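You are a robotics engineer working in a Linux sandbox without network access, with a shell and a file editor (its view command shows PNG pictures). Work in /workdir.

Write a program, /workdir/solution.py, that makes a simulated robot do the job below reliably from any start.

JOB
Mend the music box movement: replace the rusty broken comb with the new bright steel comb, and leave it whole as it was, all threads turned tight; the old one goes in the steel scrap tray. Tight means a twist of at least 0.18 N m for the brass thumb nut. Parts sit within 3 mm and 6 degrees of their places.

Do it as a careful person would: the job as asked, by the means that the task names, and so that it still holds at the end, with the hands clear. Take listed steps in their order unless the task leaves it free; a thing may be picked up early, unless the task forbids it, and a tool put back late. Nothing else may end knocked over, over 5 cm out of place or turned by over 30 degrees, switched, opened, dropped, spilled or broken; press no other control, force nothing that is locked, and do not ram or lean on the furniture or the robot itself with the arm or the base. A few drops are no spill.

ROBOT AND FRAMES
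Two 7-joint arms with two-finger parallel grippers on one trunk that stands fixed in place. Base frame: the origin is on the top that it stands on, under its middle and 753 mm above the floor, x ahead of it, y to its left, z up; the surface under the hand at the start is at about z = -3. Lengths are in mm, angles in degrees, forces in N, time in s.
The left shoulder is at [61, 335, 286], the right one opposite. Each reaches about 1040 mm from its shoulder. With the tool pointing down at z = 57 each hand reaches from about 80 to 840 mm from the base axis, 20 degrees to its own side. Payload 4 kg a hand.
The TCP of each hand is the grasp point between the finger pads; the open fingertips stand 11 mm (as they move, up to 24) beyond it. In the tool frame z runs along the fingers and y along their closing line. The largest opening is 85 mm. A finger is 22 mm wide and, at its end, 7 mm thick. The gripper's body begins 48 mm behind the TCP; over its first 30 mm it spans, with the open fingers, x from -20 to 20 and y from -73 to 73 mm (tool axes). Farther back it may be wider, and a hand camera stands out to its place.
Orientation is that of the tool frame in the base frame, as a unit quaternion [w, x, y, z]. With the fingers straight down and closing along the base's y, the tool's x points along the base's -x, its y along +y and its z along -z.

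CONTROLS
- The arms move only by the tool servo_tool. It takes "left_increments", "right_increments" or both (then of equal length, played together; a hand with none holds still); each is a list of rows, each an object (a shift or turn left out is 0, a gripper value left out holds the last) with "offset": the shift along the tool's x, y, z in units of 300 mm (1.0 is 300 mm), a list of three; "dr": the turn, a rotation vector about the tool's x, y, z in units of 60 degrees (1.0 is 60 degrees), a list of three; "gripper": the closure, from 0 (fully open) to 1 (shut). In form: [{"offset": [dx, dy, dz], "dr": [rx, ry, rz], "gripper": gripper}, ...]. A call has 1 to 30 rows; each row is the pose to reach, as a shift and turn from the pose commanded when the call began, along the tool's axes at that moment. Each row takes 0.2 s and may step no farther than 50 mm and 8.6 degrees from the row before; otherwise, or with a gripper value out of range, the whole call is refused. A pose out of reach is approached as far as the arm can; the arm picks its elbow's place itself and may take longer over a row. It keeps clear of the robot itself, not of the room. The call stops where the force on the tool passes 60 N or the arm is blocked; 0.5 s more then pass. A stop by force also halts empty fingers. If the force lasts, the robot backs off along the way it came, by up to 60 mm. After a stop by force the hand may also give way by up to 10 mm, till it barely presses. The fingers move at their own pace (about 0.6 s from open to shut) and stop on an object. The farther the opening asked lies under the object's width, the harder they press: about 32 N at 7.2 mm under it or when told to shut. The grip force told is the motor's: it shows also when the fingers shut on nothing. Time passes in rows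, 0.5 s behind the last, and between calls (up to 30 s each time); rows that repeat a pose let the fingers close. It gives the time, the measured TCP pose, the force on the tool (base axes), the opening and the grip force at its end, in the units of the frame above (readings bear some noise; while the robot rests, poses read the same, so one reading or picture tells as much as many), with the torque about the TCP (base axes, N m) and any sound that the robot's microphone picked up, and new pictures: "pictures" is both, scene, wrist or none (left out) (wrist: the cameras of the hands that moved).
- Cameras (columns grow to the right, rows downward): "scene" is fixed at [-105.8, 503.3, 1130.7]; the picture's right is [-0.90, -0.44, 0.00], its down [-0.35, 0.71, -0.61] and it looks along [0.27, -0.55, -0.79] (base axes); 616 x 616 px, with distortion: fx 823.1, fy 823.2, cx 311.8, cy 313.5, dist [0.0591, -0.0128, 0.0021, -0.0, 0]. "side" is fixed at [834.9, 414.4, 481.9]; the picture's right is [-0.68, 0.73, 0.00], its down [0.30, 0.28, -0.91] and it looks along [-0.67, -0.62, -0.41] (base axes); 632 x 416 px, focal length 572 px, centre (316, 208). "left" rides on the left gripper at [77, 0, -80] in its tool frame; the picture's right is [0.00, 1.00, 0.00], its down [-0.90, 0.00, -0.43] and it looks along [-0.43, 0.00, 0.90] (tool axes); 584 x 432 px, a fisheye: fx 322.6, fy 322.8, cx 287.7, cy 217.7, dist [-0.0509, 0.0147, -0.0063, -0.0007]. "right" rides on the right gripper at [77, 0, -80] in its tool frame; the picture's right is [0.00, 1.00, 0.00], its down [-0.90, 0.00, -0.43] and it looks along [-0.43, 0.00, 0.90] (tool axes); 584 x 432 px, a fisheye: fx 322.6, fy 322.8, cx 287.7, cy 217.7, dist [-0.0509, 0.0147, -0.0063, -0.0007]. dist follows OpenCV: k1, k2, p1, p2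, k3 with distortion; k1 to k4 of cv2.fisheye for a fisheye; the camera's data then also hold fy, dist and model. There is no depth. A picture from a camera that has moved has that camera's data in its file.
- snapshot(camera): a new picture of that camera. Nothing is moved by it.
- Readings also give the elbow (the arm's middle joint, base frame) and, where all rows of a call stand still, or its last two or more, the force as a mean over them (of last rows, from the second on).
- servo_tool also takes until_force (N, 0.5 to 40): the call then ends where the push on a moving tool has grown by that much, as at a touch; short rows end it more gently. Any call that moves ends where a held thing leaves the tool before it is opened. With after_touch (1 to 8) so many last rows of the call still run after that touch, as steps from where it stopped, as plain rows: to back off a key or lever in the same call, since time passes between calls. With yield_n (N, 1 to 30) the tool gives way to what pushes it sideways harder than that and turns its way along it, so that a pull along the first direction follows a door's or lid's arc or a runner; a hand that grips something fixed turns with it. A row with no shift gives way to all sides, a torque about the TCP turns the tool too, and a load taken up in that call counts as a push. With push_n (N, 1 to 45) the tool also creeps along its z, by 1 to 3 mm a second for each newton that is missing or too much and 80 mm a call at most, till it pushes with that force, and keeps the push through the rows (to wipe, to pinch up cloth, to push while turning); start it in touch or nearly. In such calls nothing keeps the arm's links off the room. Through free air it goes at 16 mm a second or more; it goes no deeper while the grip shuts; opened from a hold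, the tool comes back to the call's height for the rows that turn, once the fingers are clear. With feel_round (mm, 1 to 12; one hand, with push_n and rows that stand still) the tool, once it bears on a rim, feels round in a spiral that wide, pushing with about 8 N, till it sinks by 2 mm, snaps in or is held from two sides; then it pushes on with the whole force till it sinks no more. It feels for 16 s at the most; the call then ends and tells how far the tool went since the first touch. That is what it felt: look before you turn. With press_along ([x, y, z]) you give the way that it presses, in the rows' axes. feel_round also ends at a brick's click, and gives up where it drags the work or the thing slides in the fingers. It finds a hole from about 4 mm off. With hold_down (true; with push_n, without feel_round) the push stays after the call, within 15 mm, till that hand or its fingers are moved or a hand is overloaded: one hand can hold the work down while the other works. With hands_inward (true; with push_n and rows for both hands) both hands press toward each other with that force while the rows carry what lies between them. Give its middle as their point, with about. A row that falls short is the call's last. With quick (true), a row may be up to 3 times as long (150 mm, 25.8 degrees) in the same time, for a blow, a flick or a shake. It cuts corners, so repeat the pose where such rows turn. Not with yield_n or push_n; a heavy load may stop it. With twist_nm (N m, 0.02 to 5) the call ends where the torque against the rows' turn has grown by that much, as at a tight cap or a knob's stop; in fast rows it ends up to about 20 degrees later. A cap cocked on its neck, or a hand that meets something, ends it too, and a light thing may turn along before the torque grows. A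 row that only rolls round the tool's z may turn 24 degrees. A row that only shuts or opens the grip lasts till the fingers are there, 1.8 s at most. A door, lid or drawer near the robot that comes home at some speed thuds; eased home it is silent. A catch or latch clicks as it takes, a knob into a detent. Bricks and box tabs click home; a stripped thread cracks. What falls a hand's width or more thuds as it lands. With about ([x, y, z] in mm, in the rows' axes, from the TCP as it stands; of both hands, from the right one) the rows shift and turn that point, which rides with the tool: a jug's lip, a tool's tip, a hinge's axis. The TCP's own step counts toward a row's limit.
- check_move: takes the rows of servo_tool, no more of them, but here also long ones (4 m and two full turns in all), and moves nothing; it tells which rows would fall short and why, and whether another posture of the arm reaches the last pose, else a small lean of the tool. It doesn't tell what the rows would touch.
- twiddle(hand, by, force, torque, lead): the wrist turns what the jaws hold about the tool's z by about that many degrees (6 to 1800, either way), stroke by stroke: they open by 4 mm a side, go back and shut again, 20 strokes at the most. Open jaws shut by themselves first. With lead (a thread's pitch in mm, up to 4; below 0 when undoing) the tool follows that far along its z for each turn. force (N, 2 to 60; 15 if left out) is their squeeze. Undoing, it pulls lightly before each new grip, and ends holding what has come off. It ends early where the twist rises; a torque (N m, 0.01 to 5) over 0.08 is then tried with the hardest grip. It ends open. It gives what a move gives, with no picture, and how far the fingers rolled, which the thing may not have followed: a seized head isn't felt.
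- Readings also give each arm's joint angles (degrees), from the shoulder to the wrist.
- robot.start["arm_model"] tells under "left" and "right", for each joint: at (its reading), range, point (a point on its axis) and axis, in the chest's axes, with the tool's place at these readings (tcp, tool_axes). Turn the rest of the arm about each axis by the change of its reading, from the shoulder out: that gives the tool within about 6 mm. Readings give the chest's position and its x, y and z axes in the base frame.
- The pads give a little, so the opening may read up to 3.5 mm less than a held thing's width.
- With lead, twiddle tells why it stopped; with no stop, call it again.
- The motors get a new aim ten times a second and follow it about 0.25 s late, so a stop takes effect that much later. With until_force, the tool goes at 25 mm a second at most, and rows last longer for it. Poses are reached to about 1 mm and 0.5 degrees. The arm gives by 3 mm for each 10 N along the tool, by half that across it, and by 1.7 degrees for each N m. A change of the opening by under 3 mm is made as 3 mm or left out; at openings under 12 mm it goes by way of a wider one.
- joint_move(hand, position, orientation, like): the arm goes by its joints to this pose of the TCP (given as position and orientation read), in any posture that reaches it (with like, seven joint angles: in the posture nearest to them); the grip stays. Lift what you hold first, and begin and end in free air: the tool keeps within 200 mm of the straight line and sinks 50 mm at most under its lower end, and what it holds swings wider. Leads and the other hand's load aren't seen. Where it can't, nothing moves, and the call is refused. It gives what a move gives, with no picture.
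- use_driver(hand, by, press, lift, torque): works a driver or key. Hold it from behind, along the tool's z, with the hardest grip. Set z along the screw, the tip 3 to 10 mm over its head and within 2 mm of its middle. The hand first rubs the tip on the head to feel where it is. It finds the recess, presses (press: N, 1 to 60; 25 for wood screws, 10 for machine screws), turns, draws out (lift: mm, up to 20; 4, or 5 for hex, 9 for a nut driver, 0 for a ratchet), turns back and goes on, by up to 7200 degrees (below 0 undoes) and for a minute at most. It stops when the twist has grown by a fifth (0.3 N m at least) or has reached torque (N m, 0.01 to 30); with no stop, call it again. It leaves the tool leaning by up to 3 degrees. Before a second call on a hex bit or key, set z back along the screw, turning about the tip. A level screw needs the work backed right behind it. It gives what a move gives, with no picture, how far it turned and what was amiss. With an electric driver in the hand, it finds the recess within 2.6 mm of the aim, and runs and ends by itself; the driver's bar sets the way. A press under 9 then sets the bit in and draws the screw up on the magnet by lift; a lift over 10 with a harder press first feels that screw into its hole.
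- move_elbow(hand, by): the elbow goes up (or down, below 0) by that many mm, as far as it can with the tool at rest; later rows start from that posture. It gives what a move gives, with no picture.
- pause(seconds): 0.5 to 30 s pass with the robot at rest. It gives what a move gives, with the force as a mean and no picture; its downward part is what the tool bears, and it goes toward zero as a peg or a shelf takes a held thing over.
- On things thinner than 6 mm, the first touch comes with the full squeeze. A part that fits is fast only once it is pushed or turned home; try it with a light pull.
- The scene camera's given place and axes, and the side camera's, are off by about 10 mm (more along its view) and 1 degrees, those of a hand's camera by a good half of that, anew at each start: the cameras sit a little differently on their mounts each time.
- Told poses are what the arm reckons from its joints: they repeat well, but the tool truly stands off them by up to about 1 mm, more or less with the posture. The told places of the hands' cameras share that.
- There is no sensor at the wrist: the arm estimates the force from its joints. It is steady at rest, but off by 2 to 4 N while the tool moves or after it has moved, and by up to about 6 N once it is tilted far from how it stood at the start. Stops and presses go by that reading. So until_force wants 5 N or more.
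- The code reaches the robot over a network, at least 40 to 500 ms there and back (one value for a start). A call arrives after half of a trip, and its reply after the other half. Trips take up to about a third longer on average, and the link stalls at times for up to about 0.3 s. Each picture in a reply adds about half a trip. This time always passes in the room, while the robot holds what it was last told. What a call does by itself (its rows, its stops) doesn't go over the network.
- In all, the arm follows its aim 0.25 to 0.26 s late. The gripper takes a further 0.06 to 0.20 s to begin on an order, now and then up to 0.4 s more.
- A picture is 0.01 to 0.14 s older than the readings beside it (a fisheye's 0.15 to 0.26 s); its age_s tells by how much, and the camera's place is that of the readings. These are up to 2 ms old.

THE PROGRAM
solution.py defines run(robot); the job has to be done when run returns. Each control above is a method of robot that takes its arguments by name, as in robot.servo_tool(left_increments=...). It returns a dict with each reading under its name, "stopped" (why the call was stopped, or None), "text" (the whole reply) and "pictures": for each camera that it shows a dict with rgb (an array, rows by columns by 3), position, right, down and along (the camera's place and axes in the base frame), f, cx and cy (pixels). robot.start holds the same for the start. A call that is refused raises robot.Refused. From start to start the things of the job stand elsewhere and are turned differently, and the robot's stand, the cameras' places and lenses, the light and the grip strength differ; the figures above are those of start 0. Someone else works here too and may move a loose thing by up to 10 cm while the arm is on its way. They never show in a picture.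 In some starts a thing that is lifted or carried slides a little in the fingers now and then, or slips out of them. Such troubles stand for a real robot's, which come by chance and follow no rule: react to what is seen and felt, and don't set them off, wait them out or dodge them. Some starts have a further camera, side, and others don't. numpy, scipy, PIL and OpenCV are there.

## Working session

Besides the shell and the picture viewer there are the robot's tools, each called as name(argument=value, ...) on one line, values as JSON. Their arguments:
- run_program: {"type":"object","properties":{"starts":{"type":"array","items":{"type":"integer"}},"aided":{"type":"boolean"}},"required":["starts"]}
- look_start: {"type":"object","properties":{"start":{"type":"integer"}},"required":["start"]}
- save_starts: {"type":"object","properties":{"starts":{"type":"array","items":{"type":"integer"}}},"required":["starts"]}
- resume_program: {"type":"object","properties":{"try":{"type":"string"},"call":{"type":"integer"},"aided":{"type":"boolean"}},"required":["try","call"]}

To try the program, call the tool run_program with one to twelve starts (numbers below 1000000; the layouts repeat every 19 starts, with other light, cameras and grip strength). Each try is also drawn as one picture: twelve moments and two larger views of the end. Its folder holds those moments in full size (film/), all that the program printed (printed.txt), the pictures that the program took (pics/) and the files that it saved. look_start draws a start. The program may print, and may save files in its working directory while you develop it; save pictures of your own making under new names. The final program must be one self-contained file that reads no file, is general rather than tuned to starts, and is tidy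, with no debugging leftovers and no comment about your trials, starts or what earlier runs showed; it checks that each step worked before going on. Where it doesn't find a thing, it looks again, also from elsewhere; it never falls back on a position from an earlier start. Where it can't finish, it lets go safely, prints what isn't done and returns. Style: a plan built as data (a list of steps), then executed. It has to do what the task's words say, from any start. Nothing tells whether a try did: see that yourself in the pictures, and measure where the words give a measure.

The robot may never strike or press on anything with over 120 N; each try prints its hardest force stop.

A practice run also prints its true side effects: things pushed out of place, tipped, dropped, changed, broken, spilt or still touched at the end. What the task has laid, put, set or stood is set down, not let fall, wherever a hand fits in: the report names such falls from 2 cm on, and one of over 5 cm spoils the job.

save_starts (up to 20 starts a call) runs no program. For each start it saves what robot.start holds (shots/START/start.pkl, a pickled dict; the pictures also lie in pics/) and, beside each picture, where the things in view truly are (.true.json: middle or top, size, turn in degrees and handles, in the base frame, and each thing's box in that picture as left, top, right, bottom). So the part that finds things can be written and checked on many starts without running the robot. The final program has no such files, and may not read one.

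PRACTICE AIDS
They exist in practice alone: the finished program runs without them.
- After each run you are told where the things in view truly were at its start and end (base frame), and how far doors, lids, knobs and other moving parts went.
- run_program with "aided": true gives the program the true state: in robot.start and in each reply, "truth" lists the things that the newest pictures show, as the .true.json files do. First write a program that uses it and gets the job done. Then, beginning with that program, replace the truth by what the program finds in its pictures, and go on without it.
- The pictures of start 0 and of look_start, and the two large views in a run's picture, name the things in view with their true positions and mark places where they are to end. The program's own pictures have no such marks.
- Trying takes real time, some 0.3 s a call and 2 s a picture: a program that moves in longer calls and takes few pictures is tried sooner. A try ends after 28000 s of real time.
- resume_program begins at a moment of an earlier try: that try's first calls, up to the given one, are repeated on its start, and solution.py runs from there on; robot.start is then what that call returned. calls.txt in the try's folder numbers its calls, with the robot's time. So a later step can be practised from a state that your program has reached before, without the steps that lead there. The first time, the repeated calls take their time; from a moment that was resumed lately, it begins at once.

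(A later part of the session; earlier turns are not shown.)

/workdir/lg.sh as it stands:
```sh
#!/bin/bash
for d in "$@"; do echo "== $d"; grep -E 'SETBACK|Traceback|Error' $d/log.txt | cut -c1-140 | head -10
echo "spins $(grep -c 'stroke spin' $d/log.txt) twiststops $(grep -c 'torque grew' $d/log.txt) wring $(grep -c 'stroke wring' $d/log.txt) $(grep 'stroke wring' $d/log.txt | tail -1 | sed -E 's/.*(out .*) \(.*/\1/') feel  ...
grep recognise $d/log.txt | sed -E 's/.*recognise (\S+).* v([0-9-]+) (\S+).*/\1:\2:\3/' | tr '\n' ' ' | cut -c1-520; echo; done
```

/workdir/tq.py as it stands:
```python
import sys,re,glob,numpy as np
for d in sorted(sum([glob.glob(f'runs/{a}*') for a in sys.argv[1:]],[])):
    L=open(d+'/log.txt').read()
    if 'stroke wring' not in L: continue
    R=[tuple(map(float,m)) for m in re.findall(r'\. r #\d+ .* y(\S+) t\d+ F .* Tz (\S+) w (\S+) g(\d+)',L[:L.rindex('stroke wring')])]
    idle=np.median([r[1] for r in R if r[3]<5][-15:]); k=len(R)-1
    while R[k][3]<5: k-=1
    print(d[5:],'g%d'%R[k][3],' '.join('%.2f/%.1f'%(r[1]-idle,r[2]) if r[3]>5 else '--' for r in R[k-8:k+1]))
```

run_program(starts=[405,407,408,409,410,411,412,413,414,415,416,417])

```text
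start 405: the program ran to its end; ended at 830 s after 398 calls; force stops 0; side effects: none; picture: runs/024_start405/film.png
truly, at the start (base frame, mm): music box movement middle [240.0, 6.0, 41.0], turned -85.0 degrees; bright steel comb middle [164.0, 227.0, 9.0], turned 146.0 degrees; black clamp bar middle [211.0, 4.0, 59.0], turned -85.0 degrees; brass thumb nut middle [210.0, 4.0, 71.0], turned -85.0 degrees; rusty broken comb middle [224.0, 5.0, 49.0], turned -85.0 degrees; steel scrap tray top [236.0, -185.0, 8.0], turned -85.0 degrees; music box movement leaflet middle [458.0, 25.0, 129.0], turned -85.0 degrees; red model lodge middle [624.0, 201.0, 68.0], turned 95.0 degrees; green model mill middle [615.0, 314.0, 71.0], turned 95.0 degrees; blue model chapel middle [661.0, -234.0, 78.0], turned 95.0 degrees; yellow model bakery middle [652.0, -122.0, 66.0], turned 95.0 degrees; black light hub middle [638.0, 40.0, 30.0], turned 95.0 degrees; red project board middle [240.0, 6.0, 0.0], turned -85.0 degrees; white plug middle [724.0, 193.0, 11.0], turned 95.0 degrees; white plug middle [719.0, 252.0, 11.0], turned 95.0 degrees; steel scrap tray middle [236.0, -185.0, 13.0], turned -85.0 degrees
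truly, at the end (base frame, mm): music box movement middle [239.0, 5.0, 41.0], turned -85.0 degrees; bright steel comb middle [223.0, 3.0, 49.0], turned -85.0 degrees; black clamp bar middle [209.0, 2.0, 59.0], turned -85.0 degrees; brass thumb nut middle [209.0, 2.0, 71.0], turned -135.0 degrees; rusty broken comb middle [236.0, -186.0, 13.0], turned 4.0 degrees; steel scrap tray top [236.0, -185.0, 8.0], turned -85.0 degrees
The comb is replaced and the nut is tight.

start 407: the program ran to its end; ended at 744 s after 414 calls; force stops 0; side effects: none; picture: runs/024_start407/film.png
truly, at the start (base frame, mm): music box movement middle [289.0, 10.0, 36.0], turned -85.0 degrees; bright steel comb middle [156.0, 179.0, -1.0], turned 66.0 degrees; black clamp bar middle [259.0, 7.0, 54.0], turned -85.0 degrees; brass thumb nut middle [259.0, 7.0, 66.0], turned -85.0 degrees; rusty broken comb middle [272.0, 9.0, 44.0], turned -85.0 degrees; steel scrap tray top [286.0, -181.0, 3.0], turned -85.0 degrees; music box movement leaflet middle [512.0, 1.0, 124.0], turned -85.0 degrees; steel scrap tray middle [286.0, -181.0, 8.0], turned -85.0 degrees; yellow model bakery middle [701.0, -114.0, 61.0], turned 95.0 degrees; red model lodge middle [671.0, 209.0, 63.0], turned 95.0 degrees; red project board middle [289.0, 10.0, -5.0], turned -85.0 degrees; blue model chapel middle [712.0, -226.0, 73.0], turned 95.0 degrees; green model mill middle [660.0, 321.0, 66.0], turned 95.0 degrees; black light hub middle [686.0, 47.0, 25.0], turned 95.0 degrees
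truly, at the end (base frame, mm): music box movement middle [289.0, 9.0, 36.0], turned -84.0 degrees; bright steel comb middle [273.0, 8.0, 44.0], turned -83.0 degrees; black clamp bar middle [259.0, 6.0, 54.0], turned -85.0 degrees; brass thumb nut middle [259.0, 6.0, 66.0], turned -128.0 degrees; rusty broken comb middle [286.0, -182.0, 8.0], turned -174.0 degrees; steel scrap tray top [287.0, -181.0, 3.0], turned -85.0 degrees
The comb is replaced and the nut is tight.

start 408: the program ran to its end; ended at 731 s after 419 calls; force stops 0; side effects: none; picture: runs/024_start408/film.png
truly, at the start (base frame, mm): music box movement middle [299.0, 17.0, 44.0], turned -86.0 degrees; bright steel comb middle [281.0, 180.0, 12.0], turned 165.0 degrees; black clamp bar middle [269.0, 15.0, 62.0], turned -86.0 degrees; brass thumb nut middle [269.0, 15.0, 74.0], turned -86.0 degrees; rusty broken comb middle [283.0, 16.0, 52.0], turned -86.0 degrees; steel scrap tray top [292.0, -174.0, 11.0], turned -86.0 degrees; music box movement leaflet middle [520.0, -3.0, 131.0], turned -88.0 degrees; steel scrap tray middle [292.0, -174.0, 16.0], turned -86.0 degrees; red model lodge middle [686.0, 206.0, 71.0], turned 94.0 degrees; green model mill middle [678.0, 319.0, 73.0], turned 94.0 degrees; red project board middle [299.0, 17.0, 3.0], turned -86.0 degrees; blue model chapel middle [715.0, -230.0, 80.0], turned 94.0 degrees
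truly, at the end (base frame, mm): music box movement middle [296.0, 17.0, 44.0], turned -86.0 degrees; bright steel comb middle [280.0, 15.0, 52.0], turned -87.0 degrees; black clamp bar middle [266.0, 15.0, 62.0], turned -86.0 degrees; brass thumb nut middle [266.0, 15.0, 74.0], turned -154.0 degrees; rusty broken comb middle [291.0, -174.0, 16.0], turned -177.0 degrees; steel scrap tray top [291.0, -174.0, 11.0], turned -86.0 degrees
Setback: the bar slipped out of the fingers
The comb is replaced and the nut is tight.

start 409: the program ran to its end; ended at 825 s after 396 calls; force stops 0; side effects: none; picture: runs/024_start409/film.png
truly, at the start (base frame, mm): music box movement middle [293.0, 25.0, 39.0], turned -87.0 degrees; bright steel comb middle [192.0, 244.0, 8.0], turned 106.0 degrees; black clamp bar middle [263.0, 24.0, 58.0], turned -87.0 degrees; brass thumb nut middle [263.0, 24.0, 70.0], turned -87.0 degrees; rusty broken comb middle [276.0, 24.0, 48.0], turned -87.0 degrees; steel scrap tray top [283.0, -166.0, 6.0], turned -87.0 degrees; music box movement leaflet middle [509.0, 36.0, 127.0], turned -87.0 degrees; green model mill middle [681.0, 302.0, 69.0], turned 92.0 degrees; red model lodge middle [686.0, 189.0, 67.0], turned 92.0 degrees; steel scrap tray middle [283.0, -166.0, 11.0], turned -87.0 degrees; yellow model bakery middle [698.0, -135.0, 64.0], turned 92.0 degrees; blue model chapel middle [703.0, -248.0, 76.0], turned 92.0 degrees; red project board middle [293.0, 25.0, -2.0], turned -87.0 degrees; black light hub middle [692.0, 27.0, 28.0], turned 92.0 degrees
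truly, at the end (base frame, mm): music box movement middle [293.0, 27.0, 39.0], turned -87.0 degrees; bright steel comb middle [277.0, 26.0, 48.0], turned -87.0 degrees; black clamp bar middle [264.0, 25.0, 58.0], turned -87.0 degrees; brass thumb nut middle [263.0, 25.0, 70.0], turned -105.0 degrees; rusty broken comb middle [283.0, -165.0, 12.0], turned -177.0 degrees; steel scrap tray top [283.0, -165.0, 6.0], turned -87.0 degrees
The comb is replaced and the nut is tight.

start 410: the program ran to its end; ended at 735 s after 412 calls; force stops 0; side effects: none; picture: runs/024_start410/film.png
truly, at the start (base frame, mm): music box movement middle [232.0, -17.0, 40.0], turned -103.0 degrees; bright steel comb middle [271.0, 154.0, 9.0], turned -121.0 degrees; black clamp bar middle [203.0, -11.0, 59.0], turned -103.0 degrees; brass thumb nut middle [203.0, -11.0, 71.0], turned -103.0 degrees; rusty broken comb middle [216.0, -14.0, 49.0], turned -103.0 degrees; steel scrap tray top [170.0, -198.0, 7.0], turned -103.0 degrees; music box movement leaflet middle [453.0, -57.0, 128.0], turned -103.0 degrees; red model lodge middle [657.0, 52.0, 68.0], turned 77.0 degrees; green model mill middle [682.0, 162.0, 70.0], turned 77.0 degrees; yellow model bakery middle [585.0, -264.0, 65.0], turned 77.0 degrees; red project board middle [232.0, -17.0, -1.0], turned -103.0 degrees; black light hub middle [621.0, -106.0, 29.0], turned 77.0 degrees; blue model chapel middle [560.0, -374.0, 77.0], turned 77.0 degrees; white plug middle [749.0, 14.0, 10.0], turned 77.0 degrees; steel scrap tray middle [170.0, -198.0, 12.0], turned -103.0 degrees; white plug middle [723.0, -99.0, 10.0], turned 77.0 degrees
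truly, at the end (base frame, mm): music box movement middle [232.0, -18.0, 40.0], turned -103.0 degrees; bright steel comb middle [216.0, -15.0, 49.0], turned -103.0 degrees; black clamp bar middle [204.0, -12.0, 59.0], turned -103.0 degrees; brass thumb nut middle [203.0, -12.0, 71.0], turned -126.0 degrees; rusty broken comb middle [171.0, -199.0, 13.0], turned 167.0 degrees; steel scrap tray top [170.0, -198.0, 7.0], turned -103.0 degrees
The comb is replaced and the nut is tight.

start 411: the program ran to its end; ended at 677 s after 381 calls; force stops 0; side effects: none; picture: runs/024_start411/film.png
truly, at the start (base frame, mm): music box movement middle [258.0, 15.0, 40.0], turned -75.0 degrees; bright steel comb middle [148.0, 209.0, 9.0], turned -18.0 degrees; black clamp bar middle [229.0, 8.0, 59.0], turned -75.0 degrees; brass thumb nut middle [229.0, 8.0, 71.0], turned -75.0 degrees; rusty broken comb middle [242.0, 11.0, 49.0], turned -75.0 degrees; steel scrap tray top [287.0, -173.0, 7.0], turned -75.0 degrees; red model lodge middle [596.0, 298.0, 68.0], turned 105.0 degrees; green model mill middle [568.0, 407.0, 70.0], turned 105.0 degrees; music box movement leaflet middle [463.0, 96.0, 128.0], turned -75.0 degrees; black light hub middle [637.0, 141.0, 29.0], turned 105.0 degrees; white plug middle [725.0, 195.0, 10.0], turned 105.0 degrees; brown project board middle [739.0, 168.0, 14.0], turned 105.0 degrees; white plug middle [740.0, 137.0, 10.0], turned 105.0 degrees; steel scrap tray middle [287.0, -173.0, 12.0], turned -75.0 degrees; yellow model bakery middle [678.0, -16.0, 65.0], turned 105.0 degrees; red project board middle [258.0, 15.0, -1.0], turned -75.0 degrees
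truly, at the end (base frame, mm): music box movement middle [256.0, 15.0, 40.0], turned -76.0 degrees; bright steel comb middle [241.0, 11.0, 49.0], turned -77.0 degrees; black clamp bar middle [227.0, 8.0, 59.0], turned -76.0 degrees; brass thumb nut middle [227.0, 8.0, 71.0], turned -100.0 degrees; rusty broken comb middle [286.0, -174.0, 13.0], turned 15.0 degrees; steel scrap tray top [287.0, -173.0, 7.0], turned -75.0 degrees
The comb is replaced and the nut is tight.

start 412: the program ran to its end; ended at 732 s after 412 calls; force stops 0; side effects: none; picture: runs/024_start412/film.png
truly, at the start (base frame, mm): music box movement middle [260.0, -16.0, 41.0], turned -91.0 degrees; bright steel comb middle [162.0, 196.0, 10.0], turned -139.0 degrees; black clamp bar middle [230.0, -15.0, 60.0], turned -91.0 degrees; brass thumb nut middle [230.0, -15.0, 72.0], turned -91.0 degrees; rusty broken comb middle [244.0, -15.0, 50.0], turned -91.0 degrees; steel scrap tray top [237.0, -205.0, 8.0], turned -91.0 degrees; music box movement leaflet middle [479.0, -19.0, 129.0], turned -91.0 degrees; blue model chapel middle [654.0, -298.0, 78.0], turned 89.0 degrees; yellow model bakery middle [656.0, -185.0, 66.0], turned 89.0 degrees; red model lodge middle [662.0, 139.0, 69.0], turned 89.0 degrees; green model mill middle [664.0, 252.0, 71.0], turned 89.0 degrees; red project board middle [260.0, -16.0, 0.0], turned -91.0 degrees; black light hub middle [659.0, -23.0, 30.0], turned 89.0 degrees; steel scrap tray middle [237.0, -205.0, 13.0], turned -91.0 degrees; white plug middle [753.0, -229.0, 11.0], turned 89.0 degrees; brown project board middle [764.0, -24.0, 15.0], turned 89.0 degrees
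truly, at the end (base frame, mm): music box movement middle [262.0, -23.0, 41.0], turned -90.0 degrees; bright steel comb middle [246.0, -23.0, 50.0], turned -91.0 degrees; black clamp bar middle [232.0, -23.0, 60.0], turned -91.0 degrees; brass thumb nut middle [232.0, -23.0, 72.0], turned -92.0 degrees; rusty broken comb middle [223.0, -205.0, 14.0], turned -180.0 degrees; steel scrap tray top [231.0, -204.0, 8.0], turned -90.0 degrees
Setback: the new comb has slid in the fingers
The comb is replaced and the nut is tight.

start 413: the program ran to its end; ended at 731 s after 407 calls; force stops 0; side effects: none; picture: runs/024_start413/film.png
truly, at the start (base frame, mm): music box movement middle [291.0, 25.0, 38.0], turned -90.0 degrees; bright steel comb middle [194.0, 222.0, 6.0], turned 113.0 degrees; black clamp bar middle [261.0, 24.0, 56.0], turned -90.0 degrees; brass thumb nut middle [261.0, 25.0, 68.0], turned -90.0 degrees; rusty broken comb middle [275.0, 25.0, 46.0], turned -90.0 degrees; steel scrap tray top [273.0, -165.0, 5.0], turned -90.0 degrees; music box movement leaflet middle [510.0, 57.0, 125.0], turned -91.0 degrees; green model mill middle [688.0, 303.0, 67.0], turned 90.0 degrees; red model lodge middle [689.0, 190.0, 65.0], turned 90.0 degrees; steel scrap tray middle [273.0, -165.0, 10.0], turned -90.0 degrees; yellow model bakery middle [691.0, -134.0, 62.0], turned 90.0 degrees; blue model chapel middle [692.0, -247.0, 74.0], turned 90.0 degrees; red project board middle [291.0, 25.0, -3.0], turned -90.0 degrees; black light hub middle [690.0, 28.0, 27.0], turned 90.0 degrees
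truly, at the end (base frame, mm): music box movement middle [291.0, 24.0, 38.0], turned -89.0 degrees; bright steel comb middle [274.0, 23.0, 46.0], turned -89.0 degrees; black clamp bar middle [261.0, 23.0, 56.0], turned -89.0 degrees; brass thumb nut middle [261.0, 23.0, 68.0], turned -122.0 degrees; rusty broken comb middle [272.0, -165.0, 10.0], turned -180.0 degrees; steel scrap tray top [273.0, -165.0, 5.0], turned -90.0 degrees
The comb is replaced and the nut is tight.

start 414: the program ran to its end; ended at 928 s after 461 calls; force stops 0; side effects: none; picture: runs/024_start414/film.png
truly, at the start (base frame, mm): music box movement middle [250.0, -21.0, 41.0], turned -94.0 degrees; bright steel comb middle [161.0, 218.0, 6.0], turned -72.0 degrees; black clamp bar middle [220.0, -19.0, 59.0], turned -94.0 degrees; brass thumb nut middle [220.0, -19.0, 71.0], turned -94.0 degrees; rusty broken comb middle [234.0, -20.0, 49.0], turned -94.0 degrees; steel scrap tray top [217.0, -209.0, 8.0], turned -94.0 degrees; music box movement leaflet middle [465.0, -107.0, 128.0], turned -94.0 degrees; blue model chapel middle [630.0, -322.0, 77.0], turned 86.0 degrees; yellow model bakery middle [637.0, -209.0, 65.0], turned 86.0 degrees; red model lodge middle [659.0, 114.0, 68.0], turned 86.0 degrees; green model mill middle [666.0, 227.0, 70.0], turned 86.0 degrees; red project board middle [250.0, -21.0, 0.0], turned -94.0 degrees; black light hub middle [648.0, -48.0, 30.0], turned 86.0 degrees; steel scrap tray middle [217.0, -209.0, 13.0], turned -94.0 degrees; white plug middle [732.0, -258.0, 11.0], turned 86.0 degrees; white plug middle [725.0, -374.0, 11.0], turned 86.0 degrees
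truly, at the end (base frame, mm): music box movement middle [248.0, -20.0, 41.0], turned -94.0 degrees; bright steel comb middle [232.0, -19.0, 49.0], turned -95.0 degrees; black clamp bar middle [219.0, -17.0, 59.0], turned -94.0 degrees; brass thumb nut middle [218.0, -17.0, 71.0], turned 3.0 degrees; rusty broken comb middle [217.0, -210.0, 13.0], turned 176.0 degrees; steel scrap tray top [217.0, -209.0, 8.0], turned -94.0 degrees
The comb is replaced and the nut is tight.

start 415: the program ran to its end; ended at 750 s after 405 calls; force stops 0; side effects: none; picture: runs/024_start415/film.png
truly, at the start (base frame, mm): music box movement middle [249.0, -21.0, 39.0], turned -102.0 degrees; bright steel comb middle [257.0, 182.0, 7.0], turned -108.0 degrees; black clamp bar middle [220.0, -15.0, 57.0], turned -102.0 degrees; brass thumb nut middle [220.0, -15.0, 69.0], turned -102.0 degrees; rusty broken comb middle [233.0, -18.0, 47.0], turned -102.0 degrees; steel scrap tray top [189.0, -202.0, 6.0], turned -102.0 degrees; music box movement leaflet middle [461.0, -73.0, 126.0], turned -102.0 degrees; yellow model bakery middle [604.0, -264.0, 63.0], turned 78.0 degrees; red model lodge middle [673.0, 52.0, 66.0], turned 78.0 degrees; blue model chapel middle [580.0, -375.0, 75.0], turned 78.0 degrees; green model mill middle [697.0, 163.0, 68.0], turned 78.0 degrees; red project board middle [249.0, -21.0, -2.0], turned -102.0 degrees; black light hub middle [639.0, -106.0, 28.0], turned 78.0 degrees; white plug middle [691.0, -327.0, 9.0], turned 78.0 degrees; white plug middle [667.0, -440.0, 9.0], turned 78.0 degrees; white plug middle [778.0, 73.0, 9.0], turned 78.0 degrees
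truly, at the end (base frame, mm): music box movement middle [249.0, -21.0, 39.0], turned -102.0 degrees; bright steel comb middle [233.0, -17.0, 47.0], turned -102.0 degrees; black clamp bar middle [219.0, -14.0, 57.0], turned -103.0 degrees; brass thumb nut middle [220.0, -14.0, 69.0], turned -79.0 degrees; rusty broken comb middle [189.0, -202.0, 11.0], turned 168.0 degrees; steel scrap tray top [189.0, -202.0, 6.0], turned -102.0 degrees
Setback: the nut slipped out of the fingers
The comb is replaced and the nut is tight.

start 416: the program ran to its end; ended at 816 s after 407 calls; force stops 0; side effects: none; picture: runs/024_start416/film.png
truly, at the start (base frame, mm): music box movement middle [275.0, -58.0, 44.0], turned -100.0 degrees; bright steel comb middle [206.0, 106.0, 13.0], turned -87.0 degrees; black clamp bar middle [246.0, -53.0, 62.0], turned -100.0 degrees; brass thumb nut middle [246.0, -52.0, 74.0], turned -100.0 degrees; rusty broken comb middle [259.0, -55.0, 52.0], turned -100.0 degrees; steel scrap tray top [221.0, -241.0, 11.0], turned -100.0 degrees; music box movement leaflet middle [493.0, -85.0, 131.0], turned -101.0 degrees; steel scrap tray middle [221.0, -241.0, 16.0], turned -100.0 degrees; red model lodge middle [697.0, 30.0, 71.0], turned 80.0 degrees; yellow model bakery middle [639.0, -289.0, 68.0], turned 80.0 degrees; green model mill middle [717.0, 141.0, 73.0], turned 80.0 degrees; blue model chapel middle [619.0, -400.0, 80.0], turned 80.0 degrees; red project board middle [275.0, -58.0, 3.0], turned -100.0 degrees
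truly, at the end (base frame, mm): music box movement middle [275.0, -58.0, 44.0], turned -100.0 degrees; bright steel comb middle [260.0, -55.0, 52.0], turned -100.0 degrees; black clamp bar middle [246.0, -52.0, 62.0], turned -100.0 degrees; brass thumb nut middle [246.0, -52.0, 74.0], turned -163.0 degrees; rusty broken comb middle [222.0, -242.0, 16.0], turned 170.0 degrees; steel scrap tray top [222.0, -241.0, 11.0], turned -100.0 degrees
The comb is replaced and the nut is tight.

start 417: the program ran to its end; ended at 840 s after 409 calls; force stops 0; side effects: none; picture: runs/024_start417/film.png
truly, at the start (base frame, mm): music box movement middle [214.0, -5.0, 36.0], turned -103.0 degrees; bright steel comb middle [154.0, 180.0, 5.0], turned -42.0 degrees; black clamp bar middle [185.0, 2.0, 54.0], turned -103.0 degrees; brass thumb nut middle [185.0, 2.0, 66.0], turned -103.0 degrees; rusty broken comb middle [198.0, -1.0, 44.0], turned -103.0 degrees; steel scrap tray top [152.0, -185.0, 3.0], turned -103.0 degrees; yellow model bakery middle [567.0, -251.0, 61.0], turned 77.0 degrees; blue model chapel middle [542.0, -361.0, 73.0], turned 77.0 degrees; green model mill middle [664.0, 175.0, 66.0], turned 77.0 degrees; red model lodge middle [639.0, 65.0, 63.0], turned 77.0 degrees; white plug middle [653.0, -314.0, 6.0], turned 77.0 degrees; black light hub middle [603.0, -93.0, 25.0], turned 77.0 degrees; music box movement leaflet middle [424.0, -39.0, 124.0], turned -103.0 degrees; white plug middle [628.0, -427.0, 6.0], turned 77.0 degrees; white plug middle [692.0, -144.0, 6.0], turned 77.0 degrees; brown project board middle [706.0, -116.0, 10.0], turned 77.0 degrees
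truly, at the end (base frame, mm): music box movement middle [214.0, -4.0, 36.0], turned -103.0 degrees; bright steel comb middle [198.0, 0.0, 44.0], turned -103.0 degrees; black clamp bar middle [185.0, 4.0, 54.0], turned -103.0 degrees; brass thumb nut middle [185.0, 3.0, 66.0], turned -161.0 degrees; rusty broken comb middle [152.0, -186.0, 8.0], turned 167.0 degrees; steel scrap tray top [152.0, -185.0, 3.0], turned -103.0 degrees
Setback: the nut is not where it was
The comb is replaced and the nut is tight.
```

```bash
cd /workdir; ./lg.sh runs/024_* | cut -c1-330; python tq.py 024_
```

```text
== runs/024_start405
spins 26 twiststops 0 wring 3 out 1 drag 0.2 up -108 nut None mv None feel 0 reach 0 end  829.4 
new:1-4:0.00 new:5-6:0.84 new:7-8:0.85 nut:28-29:0.84 bar:34-35:0.89 old:45-46:0.81 new:47-48:0.79 new:52-53:0.84 bar:54-55:0.89 bar:59-60:0.71 nut:61-62:0.85 nut:66-67:0.68 nut:87-88:0.63 nut:87-89:0.63 old:90-91:0.82 

== runs/024_start407
spins 26 twiststops 0 wring 3 out 1 drag 0.2 up -130 nut None mv None feel 0 reach 0 end  744.4 
new:1-4:0.00 new:5-6:0.67 new:7-8:0.71 nut:28-29:0.86 bar:34-35:0.87 old:45-46:0.74 new:47-48:0.69 new:52-53:0.83 bar:54-55:0.86 bar:59-60:0.72 nut:61-62:0.85 nut:66-67:0.74 nut:87-88:0.60 nut:87-89:0.61 old:90-91:0.75 

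== runs/024_start408
 266.7 SETBACK in draw_off the bar slipped out of the fingers
spins 26 twiststops 0 wring 3 out 1 drag 0.0 up -116 nut None mv None feel 0 reach 0 end  731.4 
new:1-4:0.89 new:5-6:0.81 nut:26-27:0.88 bar:31-32:0.76 bar:37-38:0.85 old:48-49:0.72 new:50-51:0.80 new:55-56:0.83 bar:57-58:0.85 bar:62-63:0.73 nut:64-65:0.87 nut:69-70:0.69 nut:90-91:0.63 nut:90-92:0.63 old:93-94:0.72 

== runs/024_start409
spins 26 twiststops 0 wring 2 out 1 drag 0.1 up -59 nut None mv None feel 1 reach 0 end  824.9 
new:1-4:0.72 new:5-6:0.79 nut:26-27:0.87 bar:32-33:0.88 old:43-44:0.75 new:45-46:0.81 new:50-51:0.85 bar:52-53:0.00 bar:52-54:0.49 bar:52-55:0.59 bar:56-57:0.88 bar:61-62:0.70 nut:63-64:0.86 nut:68-69:0.69 nut:88-89:0.62 nut:88-90:0.64 old:91-92:0.77 

== runs/024_start410
spins 26 twiststops 0 wring 3 out 1 drag 0.2 up -137 nut None mv None feel 0 reach 0 end  734.7 
new:1-4:0.78 new:5-6:0.82 nut:26-27:0.90 bar:32-33:0.85 old:43-44:0.76 new:45-46:0.78 new:50-51:0.84 bar:52-53:0.43 bar:52-54:0.56 bar:52-55:0.61 bar:56-57:0.84 bar:61-62:0.73 nut:63-64:0.88 nut:68-69:0.69 nut:89-90:0.63 nut:89-91:0.63 old:92-93:0.72 

== runs/024_start411
spins 26 twiststops 0 wring 2 out 1 drag 1.1 up -58 nut None mv None feel 0 reach 0 end  676.7 
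new:1-4:0.73 new:5-6:0.87 nut:26-27:0.86 bar:32-33:0.85 old:43-44:0.71 new:45-46:0.87 new:50-51:0.84 bar:52-53:0.85 bar:57-58:0.71 nut:59-60:0.86 nut:64-65:0.67 nut:84-85:0.60 nut:84-86:0.60 old:87-88:0.81 

== runs/024_start412
 432.7 SETBACK in check_hold the new comb has slid in the fingers
spins 26 twiststops 0 wring 1 out 1 drag 0.0 up -32 nut None mv None feel 1 reach 0 end  732.0 
new:1-4:0.00 new:5-6:0.00 new:5-7:0.00 new:5-8:0.67 new:9-10:0.71 nut:30-31:0.83 bar:36-37:0.83 old:47-48:0.74 new:49-50:0.67 new:53-54:0.69 new:59-60:0.80 bar:61-62:0.80 bar:66-67:0.67 nut:68-69:0.81 nut:73-74:0.69 nut:92-93:0.57 nut:92-94:0.59 old:95-96:0.75 

== runs/024_start413
spins 26 twiststops 0 wring 3 out 1 drag 0.3 up -122 nut None mv None feel 0 reach 0 end  730.6 
new:1-4:0.75 new:5-6:0.80 nut:26-27:0.85 bar:32-33:0.86 old:43-44:0.70 new:45-46:0.00 new:45-47:0.65 new:48-49:0.82 new:53-54:0.83 bar:55-56:0.86 bar:60-61:0.69 nut:62-63:0.86 nut:67-68:0.68 nut:88-89:0.58 nut:88-90:0.60 old:91-92:0.74 

== runs/024_start414
spins 26 twiststops 0 wring 3 out 1 drag 0.3 up -136 nut None mv None feel 0 reach 0 end  928.3 
new:1-4:0.00 new:5-6:0.00 new:5-7:0.00 new:5-8:0.75 new:9-10:0.84 nut:30-31:0.85 bar:36-37:0.86 old:47-48:0.76 new:49-50:0.83 new:53-54:0.80 new:58-59:0.84 bar:60-61:0.83 bar:65-66:0.68 nut:67-68:0.86 nut:72-73:0.72 nut:93-94:0.61 nut:93-95:0.62 old:96-97:0.75 

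== runs/024_start415
 487.1 SETBACK in carry the nut slipped out of the fingers
spins 26 twiststops 1 wring 2 out 1 drag 0.0 up -89 nut None mv None feel 0 reach 0 end  749.9 
new:1-4:0.74 new:5-6:0.73 nut:26-27:0.88 bar:32-33:0.85 old:43-44:0.79 new:45-46:0.72 new:50-51:0.83 bar:52-53:0.86 bar:57-58:0.65 nut:59-60:0.89 nut:63-64:0.91 nut:68-69:0.71 nut:88-89:0.62 nut:88-90:0.60 old:91-92:0.78 

== runs/024_start416
spins 26 twiststops 0 wring 3 out 1 drag 0.1 up -115 nut None mv None feel 0 reach 0 end  816.1 
new:1-4:0.76 new:5-6:0.64 nut:26-27:0.85 bar:32-33:0.84 old:43-44:0.79 new:45-46:-0.05 new:45-47:0.00 new:45-48:0.64 new:49-50:0.82 new:54-55:0.83 bar:56-57:0.84 bar:61-62:0.69 nut:63-64:0.84 nut:68-69:0.70 nut:89-90:0.65 old:91-92:0.79 

== runs/024_start417
 537.0 SETBACK in keep_in_sight the nut is not where it was
spins 26 twiststops 1 wring 2 out 1 drag -0.1 up -89 nut None mv None feel 0 reach 0 end  840.2 
new:1-4:0.70 new:5-6:0.73 nut:26-27:0.86 bar:32-33:0.87 old:43-44:0.70 new:45-46:0.72 new:50-51:0.82 bar:52-53:0.88 bar:57-58:0.70 nut:59-60:0.87 nut:62-63:0.88 nut:64-65:0.85 nut:69-70:0.65 nut:89-90:0.64 old:91-92:0.69 

024_start405 g37 0.21/24.8 0.50/25.3 0.38/25.3 -- -- 0.13/25.3 0.19/25.3 0.59/25.9 0.47/26.9
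024_start407 g37 -- -- -0.09/26.7 -0.01/26.7 0.00/26.4 -0.10/25.7 0.33/25.1 0.41/25.1 0.50/25.7
024_start408 g39 0.18/24.8 0.34/25.3 -- -- 0.04/25.3 0.04/25.3 0.32/25.3 0.59/25.6 0.40/26.4
024_start409 g30 -- -- -- -0.01/26.8 -0.05/26.8 0.08/26.0 0.37/24.8 0.44/25.2 0.50/25.2
024_start410 g39 -- -0.08/26.8 -0.01/26.8 0.14/26.8 0.18/26.0 -0.01/25.2 0.45/25.2 0.47/25.2 0.49/26.0
024_start411 g41 -- -- -- 0.01/26.4 0.07/26.4 -0.02/26.0 0.27/24.8 0.58/25.2 0.55/25.2
024_start412 g40 0.14/26.9 0.05/26.9 0.34/26.9 0.30/26.5 -0.09/25.8 0.33/25.2 0.19/24.8 0.41/24.8 0.47/25.2
024_start413 g40 -0.02/26.6 -- -- -0.08/26.6 -0.16/26.6 -0.21/25.9 0.14/24.8 0.46/25.2 0.58/25.2
024_start414 g42 -- 0.25/26.8 0.26/26.8 0.16/26.8 0.05/26.4 -0.08/25.6 0.39/25.2 0.47/25.2 0.66/25.2
024_start415 g33 0.23/26.8 0.33/26.8 0.00/26.5 -0.10/25.5 0.19/24.8 0.35/24.8 0.31/25.2 0.29/25.2 0.34/26.0
024_start416 g36 0.25/24.7 0.18/24.7 -- -- 0.00/24.7 0.00/24.7 0.28/25.1 0.48/25.1 0.67/25.1
024_start417 g30 -0.07/26.8 0.21/26.8 0.12/26.8 -0.04/26.0 0.24/25.2 0.21/24.8 0.38/25.2 0.34/25.2 0.39/26.0
```

```bash
cd /workdir && grep -vE '^ *[0-9.]+    \. ' runs/024_start412/log.txt | grep -vE 'stroke spin|settle miss' | cut -c1-150 | sed -n 1,200p | awk 'NR>12' | head -90
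```

```text
  88.1 recognise new comb v9-10 0.71 new comb at[160.  196.2   6.8] y-52 t13 (0s)
  88.1 carry_out ==== loosen_nut () #30
  92.1 track movement at[259.8 -18.8  40.7] y-3 t0 L0.81 (0s)
 101.0 track movement at[260.4 -17.6  40.7] y-3 t0 L0.86 (0s)
 101.0 stroke ease [-25.    1.5] out -25 drag -0.1 up 25 nut None mv None (0s)
 107.7 track movement at[260.7 -17.3  40.7] y-3 t0 L0.86 (0s)
 107.7 stroke ease [-35.    1.5] out -35 drag 0.0 up 60 nut None mv None (0s)
 107.7 carry_out ==== unscrew_nut () #46
 111.4 track movement at[259.4 -17.2  40.7] y-3 t0 L0.82 (0s)
 121.8 track movement at[260.9 -17.2  40.7] y-3 t0 L0.91 (0s)
 130.5 track movement at[261.1 -17.   40.7] y-3 t0 L0.91 (0s)
 141.5 track movement at[260.9 -17.3  40.7] y-3 t0 L0.91 (0s)
 150.3 track movement at[261.1 -17.3  40.7] y-3 t0 L0.91 (0s)
 159.7 track movement at[261.  -17.5  40.7] y-3 t0 L0.91 (0s)
 168.6 track movement at[261.  -17.3  40.7] y-3 t0 L0.92 (0s)
 177.6 track movement at[261.  -17.3  40.7] y-3 t0 L0.92 (0s)
 186.9 track movement at[260.6 -17.4  40.7] y-3 t0 L0.92 (0s)
 197.1 track movement at[260.5 -17.4  40.7] y-3 t0 L0.92 (0s)
 207.6 track movement at[260.6 -17.3  40.7] y-3 t0 L0.91 (0s)
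 216.6 track movement at[260.5 -17.5  40.7] y-3 t0 L0.91 (0s)
 227.5 track movement at[260.6 -17.6  40.7] y-3 t0 L0.92 (0s)
 236.7 track movement at[260.8 -17.3  40.7] y-3 t0 L0.92 (0s)
 240.7 carry_out ==== lay_aside ('nut',) #120
 240.7 choose nut hold [-1.2  0.2 29.9] p-0.2 w26 goal [ -1.9 158.2   0. ] t0 (0s)
 248.4 release nut at[237.7 141.9  11.1] y-63 t0 h-0.1
 255.2 recognise nut v30-31 0.83 nut at[237.2 143.2  12.6] y90 t0 (0s)
 255.2 carry_out ==== lay_aside ('bar',) #129
 255.2 choose bar hold [ 0.  -0.  22.4] p0.0 w50 goal [ 78.1 158.2   0. ] t0 (0s)
 260.3 track movement at[258.8 -17.4  40.7] y-3 t0 L0.90 (0s)
 263.7 track movement at[258.6 -18.   40.7] y-3 t0 L0.87 (0s)
 280.2 release bar at[316.9 137.1   9.4] y87 t1 h1.2
 287.4 recognise bar v36-37 0.83 bar at[317.2 136.2   9.6] y86 t0 (0s)
 287.4 carry_out ==== scrap ('old comb',) #153
 324.7 calibrate movement at[259.2 -16.3  40.7] y-0 t0 L0.86 mount [ 6.4 -1.1 -2.3] [ 0.5  0.2 -0.2] (2s)
 331.0 track tray at[ 228.9 -205.2   12.7] y-1 t0 L0.69 (0s)
 331.0 choose old comb hold [ 0.  -0.  22.1] p0.0 w52 goal [   1.1 -175.3    4. ] t0 (0s)
 334.4 track movement at[258.4 -17.   40.7] y-1 t0 L0.87 (0s)
 337.1 track movement at[258.9 -16.6  40.7] y-1 t0 L0.89 (0s)
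 350.8 track tray at[ 236.2 -204.8   12.7] y-1 t0 L0.89 (1s)
 355.3 release old comb at[ 228.7 -205.    13.3] y-91 t0 h4.1
 362.2 recognise old comb v47-48 0.74 old comb at[ 223.4 -204.8   13.5] y-90 t0 (0s)
 362.2 carry_out ==== put_on ('new comb',) #190
 387.7 recognise new comb v49-50 0.67 new comb at[160.9 195.5   9.7] y-52 t14 (0s)
 387.7 choose new comb hold [-1.4  0.  23.9] p15.0 w52 goal [ 10.7 252.5   0. ] t0 (0s)
 407.6 release new comb at[241.8 222.9  11.6] y-93 t0 h2.3
 415.3 recognise new comb v53-54 0.69 new comb at[242.4 226.1  11.9] y-94 t0 (0s)
 415.3 choose new comb hold [-0.   0.  22.1] p-0.0 w52 goal [-0.  0. 40.] t0 (0s)
 432.7 check_hold [-0.2  0.  21.8] p0.0 new comb at[241.6 -16.6  92.9] y-1 t0
 432.7 SETBACK in check_hold the new comb has slid in the fingers
 434.0 choose new comb hold [-2.2  0.  26.5] p-3.1 w52 goal [-0.  0. 40.] t0 (0s)
 435.9 check_hold [-2.2  0.  26.5] p-3.1 new comb at[241.5 -16.2  93.6] y-1 t0
 435.9 check_hold v58 [-2.3  0.  26.6] p-3.1 new comb at[241.6 -16.2  93.5] y-1 t0 L0.56 (0s)
 435.9 track movement at[259.6 -17.6  40.7] y-3 t0 L0.92 (0s)
 455.9 release new comb at[246.6 -23.2  48.9] y-2 t0 h39.7
 464.4 track movement at[262.  -24.3  40.7] y-3 t0 L0.77 (1s)
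 464.4 recognise new comb v59-60 0.80 new comb at[245.4 -24.6  47.9] y-4 t0 (0s)
 464.4 carry_out ==== put_on ('bar',) #250
 471.5 recognise bar v61-62 0.80 bar at[317.  136.1   9.7] y86 t0 (0s)
 471.5 choose bar hold [ 0.  -0.  22.4] p0.0 w50 goal [ 0.  0. 51.] t0 (0s)
 486.5 check_hold [-0.  0. 23.] p0.0 bar at[232.3 -22.5  92.5] y-3 t0
 486.5 check_hold v65 [-1.3  0.  25.3] p0.0 bar at[231.  -22.4  90.2] y-3 t0 L0.72 (0s)
 486.5 track movement at[261.1 -24.6  40.7] y-3 t0 L0.87 (0s)
 492.9 release bar at[231.9 -23.3  60.4] y-3 t0 h52.2
 501.4 track movement at[261.4 -24.8  40.7] y-3 t0 L0.80 (0s)
 501.4 recognise bar v66-67 0.67 bar at[232.  -23.8  60.5] y-4 t0 (0s)
 501.4 carry_out ==== put_on ('nut',) #277
 507.9 recognise nut v68-69 0.81 nut at[236.3 142.6  11.1] y-90 t0 (0s)
 507.9 choose nut hold [-0.   0.  25.1] p-0.0 w26 goal [ 0.  0. 66.] t0 (0s)
 520.9 check_hold [ 0.   0.  25.2] p0.0 nut at[230.8 -23.1  95.2] y-93 t0
 520.9 check_hold v72 [-0.1  0.  24.7] p0.0 nut at[230.8 -23.3  95.7] y-93 t0 L0.57 (0s)
 520.9 track movement at[261.7 -25.   40.7] y-3 t0 L0.85 (0s)
 525.9 release nut at[231.8 -23.4  77.6] y-94 t0 h66.4
 531.8 track movement at[262.  -24.3  40.7] y-3 t0 L0.81 (0s)
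 531.8 recognise nut v73-74 0.69 nut at[232.7 -22.9  78.2] y90 t0 (0s)
 531.8 carry_out ==== run_nut_down () #302
 534.8 track movement at[261.7 -24.7  40.7] y-3 t0 L0.81 (0s)
 545.7 track movement at[260.9 -24.4  40.7] y-3 t0 L0.90 (0s)
 555.5 track movement at[260.6 -24.7  40.7] y-3 t0 L0.89 (0s)
 563.9 track movement at[260.2 -24.8  40.7] y-3 t0 L0.89 (0s)
 572.6 track movement at[260.2 -24.6  40.7] y-3 t0 L0.89 (0s)
 582.1 track movement at[260.2 -24.7  40.7] y-3 t0 L0.89 (0s)
 593.5 track movement at[260.1 -24.7  40.7] y-3 t0 L0.90 (0s)
 602.3 track movement at[260.  -25.   40.7] y-3 t0 L0.89 (0s)
 612.4 track movement at[260.4 -24.8  40.7] y-3 t0 L0.90 (0s)
 622.9 track movement at[260.  -25.   40.7] y-3 t0 L0.89 (0s)
 631.7 track movement at[259.9 -25.   40.7] y-3 t0 L0.90 (0s)
 640.7 track movement at[259.8 -25.   40.7] y-3 t0 L0.89 (0s)
 649.4 track movement at[259.9 -25.1  40.7] y-3 t0 L0.90 (0s)
 659.0 track movement at[260.  -24.8  40.7] y-3 t0 L0.89 (0s)
 659.0 carry_out ==== tighten_nut () #371
```

View /workdir/runs/024_start412/film.png

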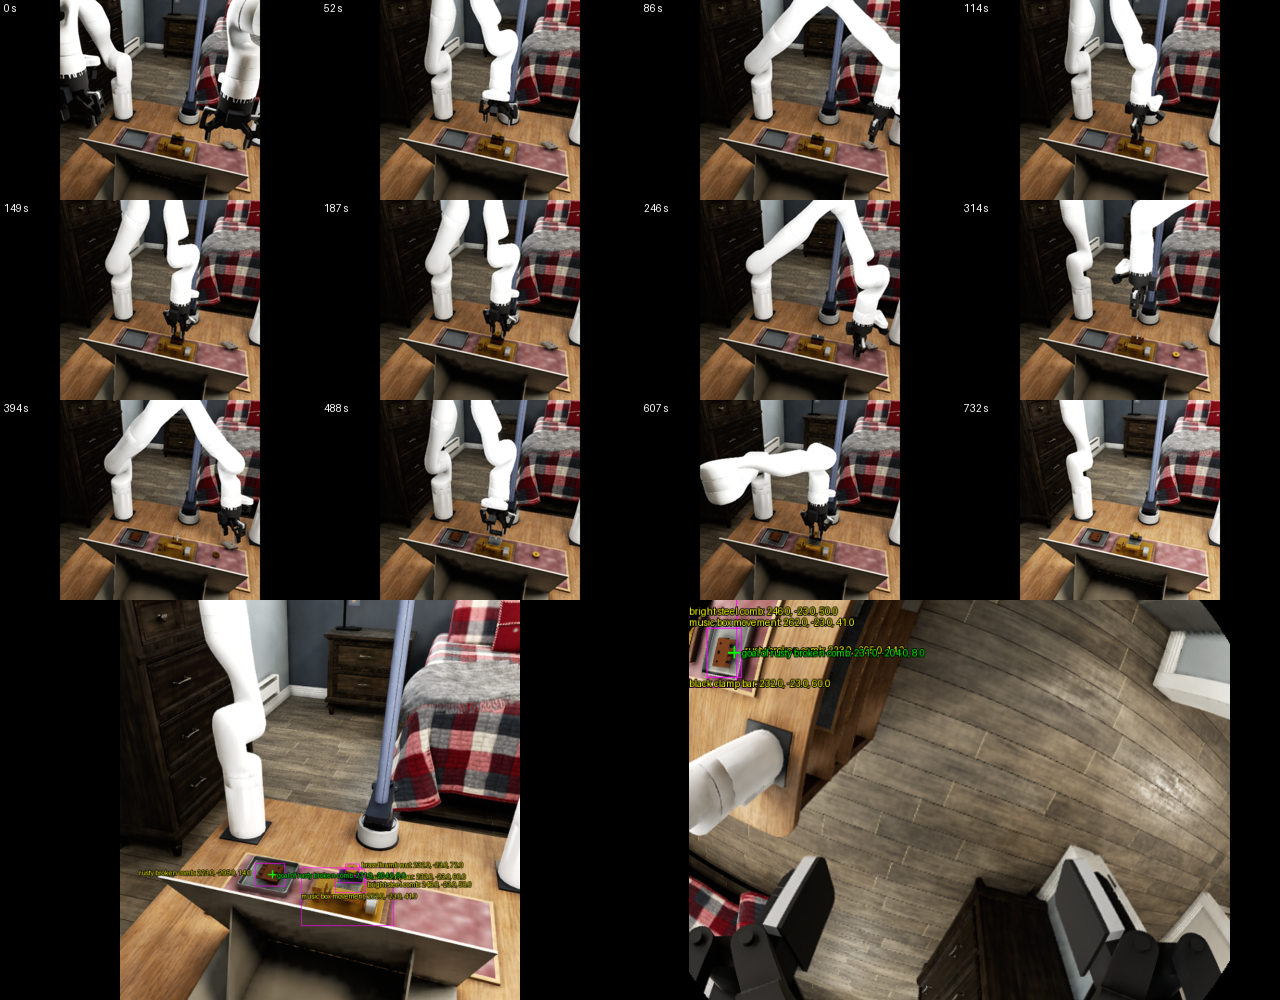

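```bash
cd /workdir && awk '$1>=415 && $1<=458' runs/024_start412/log.txt | cut -c1-100,135-260; for d in runs/02[234]_*; do grep 'track tray' $d/log.txt | head -2 | sed -E 's/.*at\[(.*)\] y(\S+) t0 (ERR.*\])?.*(L[0-9.]+).*/\1 \3 \4/' | tr '\n' '|'; echo; done
```

```text
 415.3    . r #217 [242.7 236.6  64.3] y-118 t0 F [-0.2 -0.4 -1.9] Tz -0.06 w 85.3 g0 J [ 62  54 -20
 415.3    . look 54
 415.3 recognise new comb v53-54 0.69 new comb at[242.4 226.1  11.9] y-94 t0 (0s)
 415.3    . check every row is in reach
 415.3 choose new comb hold [-0.   0.  22.1] p-0.0 w52 goal [-0.  0. 40.] t0 (0s)
 417.2    . r #220 [242.4 236.9 128.8] y-118 t0 F [-0.5 -0.2  0.3] Tz -0.1 w 85.3 g0 J [ 62  50 -21 
 418.8    . r #221 [242.7 239.7  58.3] y-94 t0 F [ 0.7 -0.6 -1.2] Tz -0.19 w 63.9 g0 J [ 60  56 -25 
 418.8    . look 55
 419.9    . r #223 [242.7 239.3  46.9] y-95 t0 F [ 0.9 -1.3 -1.2] Tz 0.09 w 63.9 g0 J [ 60  57 -24  
 419.9 settle miss [-0.9 -0.   0.4]
 420.6    . r #224 [244.4 239.4  45.8] y-95 t0 F [ 0.7 -2.  -1.1] Tz 0.28 w 63.9 g0 J [ 60  57 -24  
 420.6 settle miss [ 0.8  0.1 -0.7]
 421.4    . r #225 [243.2 239.1  47. ] y-95 t0 F [ 1.3 -2.3 -1. ] Tz 0.22 w 63.9 g0 J [ 60  57 -24  
 421.4 settle miss [-0.4 -0.2  0.5]
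 422.2    . r #226 [243.3 239.   46.8] y-95 t0 F [ 1.4 -2.1 -1. ] Tz 0.21 w 63.9 g0 J [ 60  57 -24  
 422.2 settle miss [-0.3 -0.3  0.3]
 422.2    . look 56
 424.3    . r #228 [243.6 239.3  28.2] y-94 t0 F [ 1.6 -1.7 -1.2] Tz 0.13 w 63.9 g0 J [ 60  58 -24  
 426.0    . r #229 [243.5 239.5  28.4] y-94 t0 F [ 1.6 -1.5 -0.9] Tz 0.07 w 52.0 g40 J [ 60  58 -24 
 430.9    . r #230 [231.8  47.8 101.5] y-24 t0 F [-0.4  0.5  0.5] Tz -0.03 w 52.0 g40 J [ 34  40 -47
 432.7    . r #231 [228.  -16.4 109.3] y-1 t0 F [ 1.  -0.3 -2.5] Tz -0.07 w 52.0 g39 J [ 22  36 -56 
 432.7    . look 57
 432.7 check_hold [-0.2  0.  21.8] p0.0 new comb at[241.6 -16.6  92.9] y-1 t0
 432.7 SETBACK in check_hold the new comb has slid in the fingers
 434.0    . r #233 [228.2 -15.7 128.4] y-1 t0 F [ 0.2 -1.8 -2.1] Tz -0.13 w 52.0 g39 J [ 21  34 -58 
 434.0    . check every row is in reach
 434.0 choose new comb hold [-2.2  0.  26.5] p-3.1 w52 goal [-0.  0. 40.] t0 (0s)
 435.9    . r #235 [224.4 -16.  114.5] y-1 t3 F [ 0.3 -2.  -3.6] Tz -0.1 w 52.0 g39 J [ 26  34 -55 1
 435.9    . look 58
 435.9 check_hold [-2.2  0.  26.5] p-3.1 new comb at[241.5 -16.2  93.6] y-1 t0
 435.9 check_hold v58 [-2.3  0.  26.6] p-3.1 new comb at[241.6 -16.2  93.5] y-1 t0 L0.56 (0s)
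 435.9 track movement at[259.6 -17.6  40.7] y-3 t0 L0.92 (0s)
 437.1    . r #237 [225.2 -15.8 108.1] y-3 t3 F [ 0.9 -0.5 -1.3] Tz 0.05 w 52.0 g39 J [ 27  34 -53 1
 437.1 settle miss [-0.7  0.1 -0. ]
 437.9    . r #238 [225.5 -15.6 108.4] y-3 t3 F [ 0.8 -0.5 -1.4] Tz 0.04 w 52.0 g39 J [ 27  34 -53 1
 437.9 settle miss [-0.4  0.3  0.3]
 438.6    . r #239 [226.5 -15.4 108.2] y-3 t3 F [ 1.  -0.1 -2.2] Tz 0.11 w 52.0 g38 J [ 27  34 -53 1
 438.6 settle miss [0.6 0.5 0.1]
 439.4    . r #240 [226.3 -15.4 108.2] y-3 t3 F [ 0.9  0.  -2.1] Tz 0.11 w 52.0 g40 J [ 27  34 -53 1
 439.4 settle miss [0.4 0.5 0.1]
 442.7    . r #241 [226.4 -16.1  86.7] y-3 t3 F [ 1.6 -2.  -1.7] Tz -0.17 w 52.0 g40 J [ 29  36 -50 
 443.8    . r #242 [226.5 -16.1  86.7] y-3 t3 F [ 0.1 -1.6 -0.1] Tz -0.16 w 52.0 g40 J [ 29  36 -50 
 454.8    . r #243 [229.4 -22.4  69.8] y-2 t3 F [ 1.5  0.2 -1.1] Tz 0.04 w 52.0 g40 J [ 30  38 -47 1ht tool went since the first touch: [2.8, -6.5, -17.3] | stopped in row 3 (right hand): it sank and bears again, or is held fr
 455.9    . r #244 [229.3 -22.6  69.8] y-2 t3 F [ 1.5 -1.9 -0.1] Tz 0.15 w 52.0 g39 J [ 30  38 -47 1
 455.9 release new comb at[246.6 -23.2  48.9] y-2 t0 h39.7
 456.9    . r #245 [229.3 -22.5  69.7] y-2 t3 F [ 1.1 -1.6 -0.2] Tz 0.15 w 63.9 g0 J [ 30  38 -47 12

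 170.4 -199.2   13.1 ERR[ 0.4 -1.2  0.1] L0.95| 170.9 -198.8   13.1 ERR[ 0.9 -0.8  0.1] L0.90|
 287.1 -173.9    9.7 ERR[ 0.1 -0.9 -0.3] L0.95| 287.7 -173.7    9.7 ERR[ 0.7 -0.7 -0.3] L0.95|
 237.9 -206.2   14.  ERR[ 0.9 -1.2  0. ] L0.95| 238. -206.   14. ERR[ 1. -1.  0.] L0.96|
 272.8 -166.2   17.  ERR[-0.2 -1.2  0. ] L0.96| 272.5 -166.5   17.  ERR[-0.5 -1.5  0. ] L0.96|
 216.5 -208.4    9.1 ERR[-0.5  0.6 -0.9] L0.95| 216.2 -208.4    9.1 ERR[-0.8  0.6 -0.9] L0.95|
 189.3 -202.5   17.  ERR[ 0.3 -0.5  0. ] L0.94| 189.3 -202.6   17.  ERR[ 0.3 -0.6  0. ] L0.94|
 221.3 -241.8   11.3 ERR[-0.7 -0.8  0.3] L0.94| 221.7 -241.9   11.3 ERR[-0.3 -0.9  0.3] L0.95|
 293.  -174.8   12.1 ERR[ 1.  -0.8  0.1] L0.96| 292.7 -175.    12.1 ERR[ 0.7 -1.   0.1] L0.95|
 152.7 -186.2   12.6 ERR[ 0.7 -1.2 -0.4] L0.94| 152.8 -186.4   12.6 ERR[ 0.8 -1.4 -0.4] L0.94|
 209.4 -219.7   14.2 ERR[ 0.4 -0.7  0.2] L0.95| 210.  -219.2   14.2 ERR[ 1.  -0.2  0.2] L0.91|
 220.  -231.7   11.5 ERR[1.  0.3 0.5] L0.95| 219.5 -231.8   11.5 ERR[0.5 0.2 0.5] L0.95|
 253.1 -224.1    8.5 ERR[ 0.1 -0.1  0.5] L0.95| 253.2 -224.3    8.5 ERR[ 0.2 -0.3  0.5] L0.95|
 228.7 -199.9   14.2 ERR[-6.3  0.1  0.2] L0.71| 228.9 -199.4   14.2 ERR[-6.1  0.6  0.2] L0.70|
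 213.8 -235.3   15.3 ERR[-1.2 -0.3  0.3] L0.95| 213.7 -234.9   15.3 ERR[-1.3  0.1  0.3] L0.95|
 276.  -191.3   16.3 ERR[-0.  -0.3  0.3] L0.96| 276.3 -190.6   16.3 ERR[0.3 0.4 0.3] L0.92|
 236.1 -184.7   13.2  L0.94| 236.5 -184.1   13.2  L0.89|
 286.3 -181.4    8.2  L0.94| 286.3 -180.2    8.2  L0.84|
 291.5 -173.3   16.   L0.96| 290.5 -174.1   16.   L0.88|
 283.2 -166.    11.8  L0.94| 283.4 -165.7   11.8  L0.90|
 170.8 -198.8   12.5  L0.94| 170.3 -198.5   12.5  L0.88|
 286.9 -174.2   12.3  L0.95| 287.  -175.    12.3  L0.88|
 228.9 -205.2   12.7  L0.69| 236.2 -204.8   12.7  L0.89|
 272.2 -165.7   10.2  L0.96| 272.  -165.6   10.2  L0.95|
 216.8 -209.7   12.9  L0.95| 217.1 -209.6   12.9  L0.93|
 188.1 -202.9   10.8  L0.94| 188.2 -202.4   10.8  L0.91|
 221.7 -241.7   15.7  L0.93| 221.5 -241.4   15.7  L0.89|
 152.5 -185.1    7.9  L0.95| 152.3 -185.     7.9  L0.90|
```

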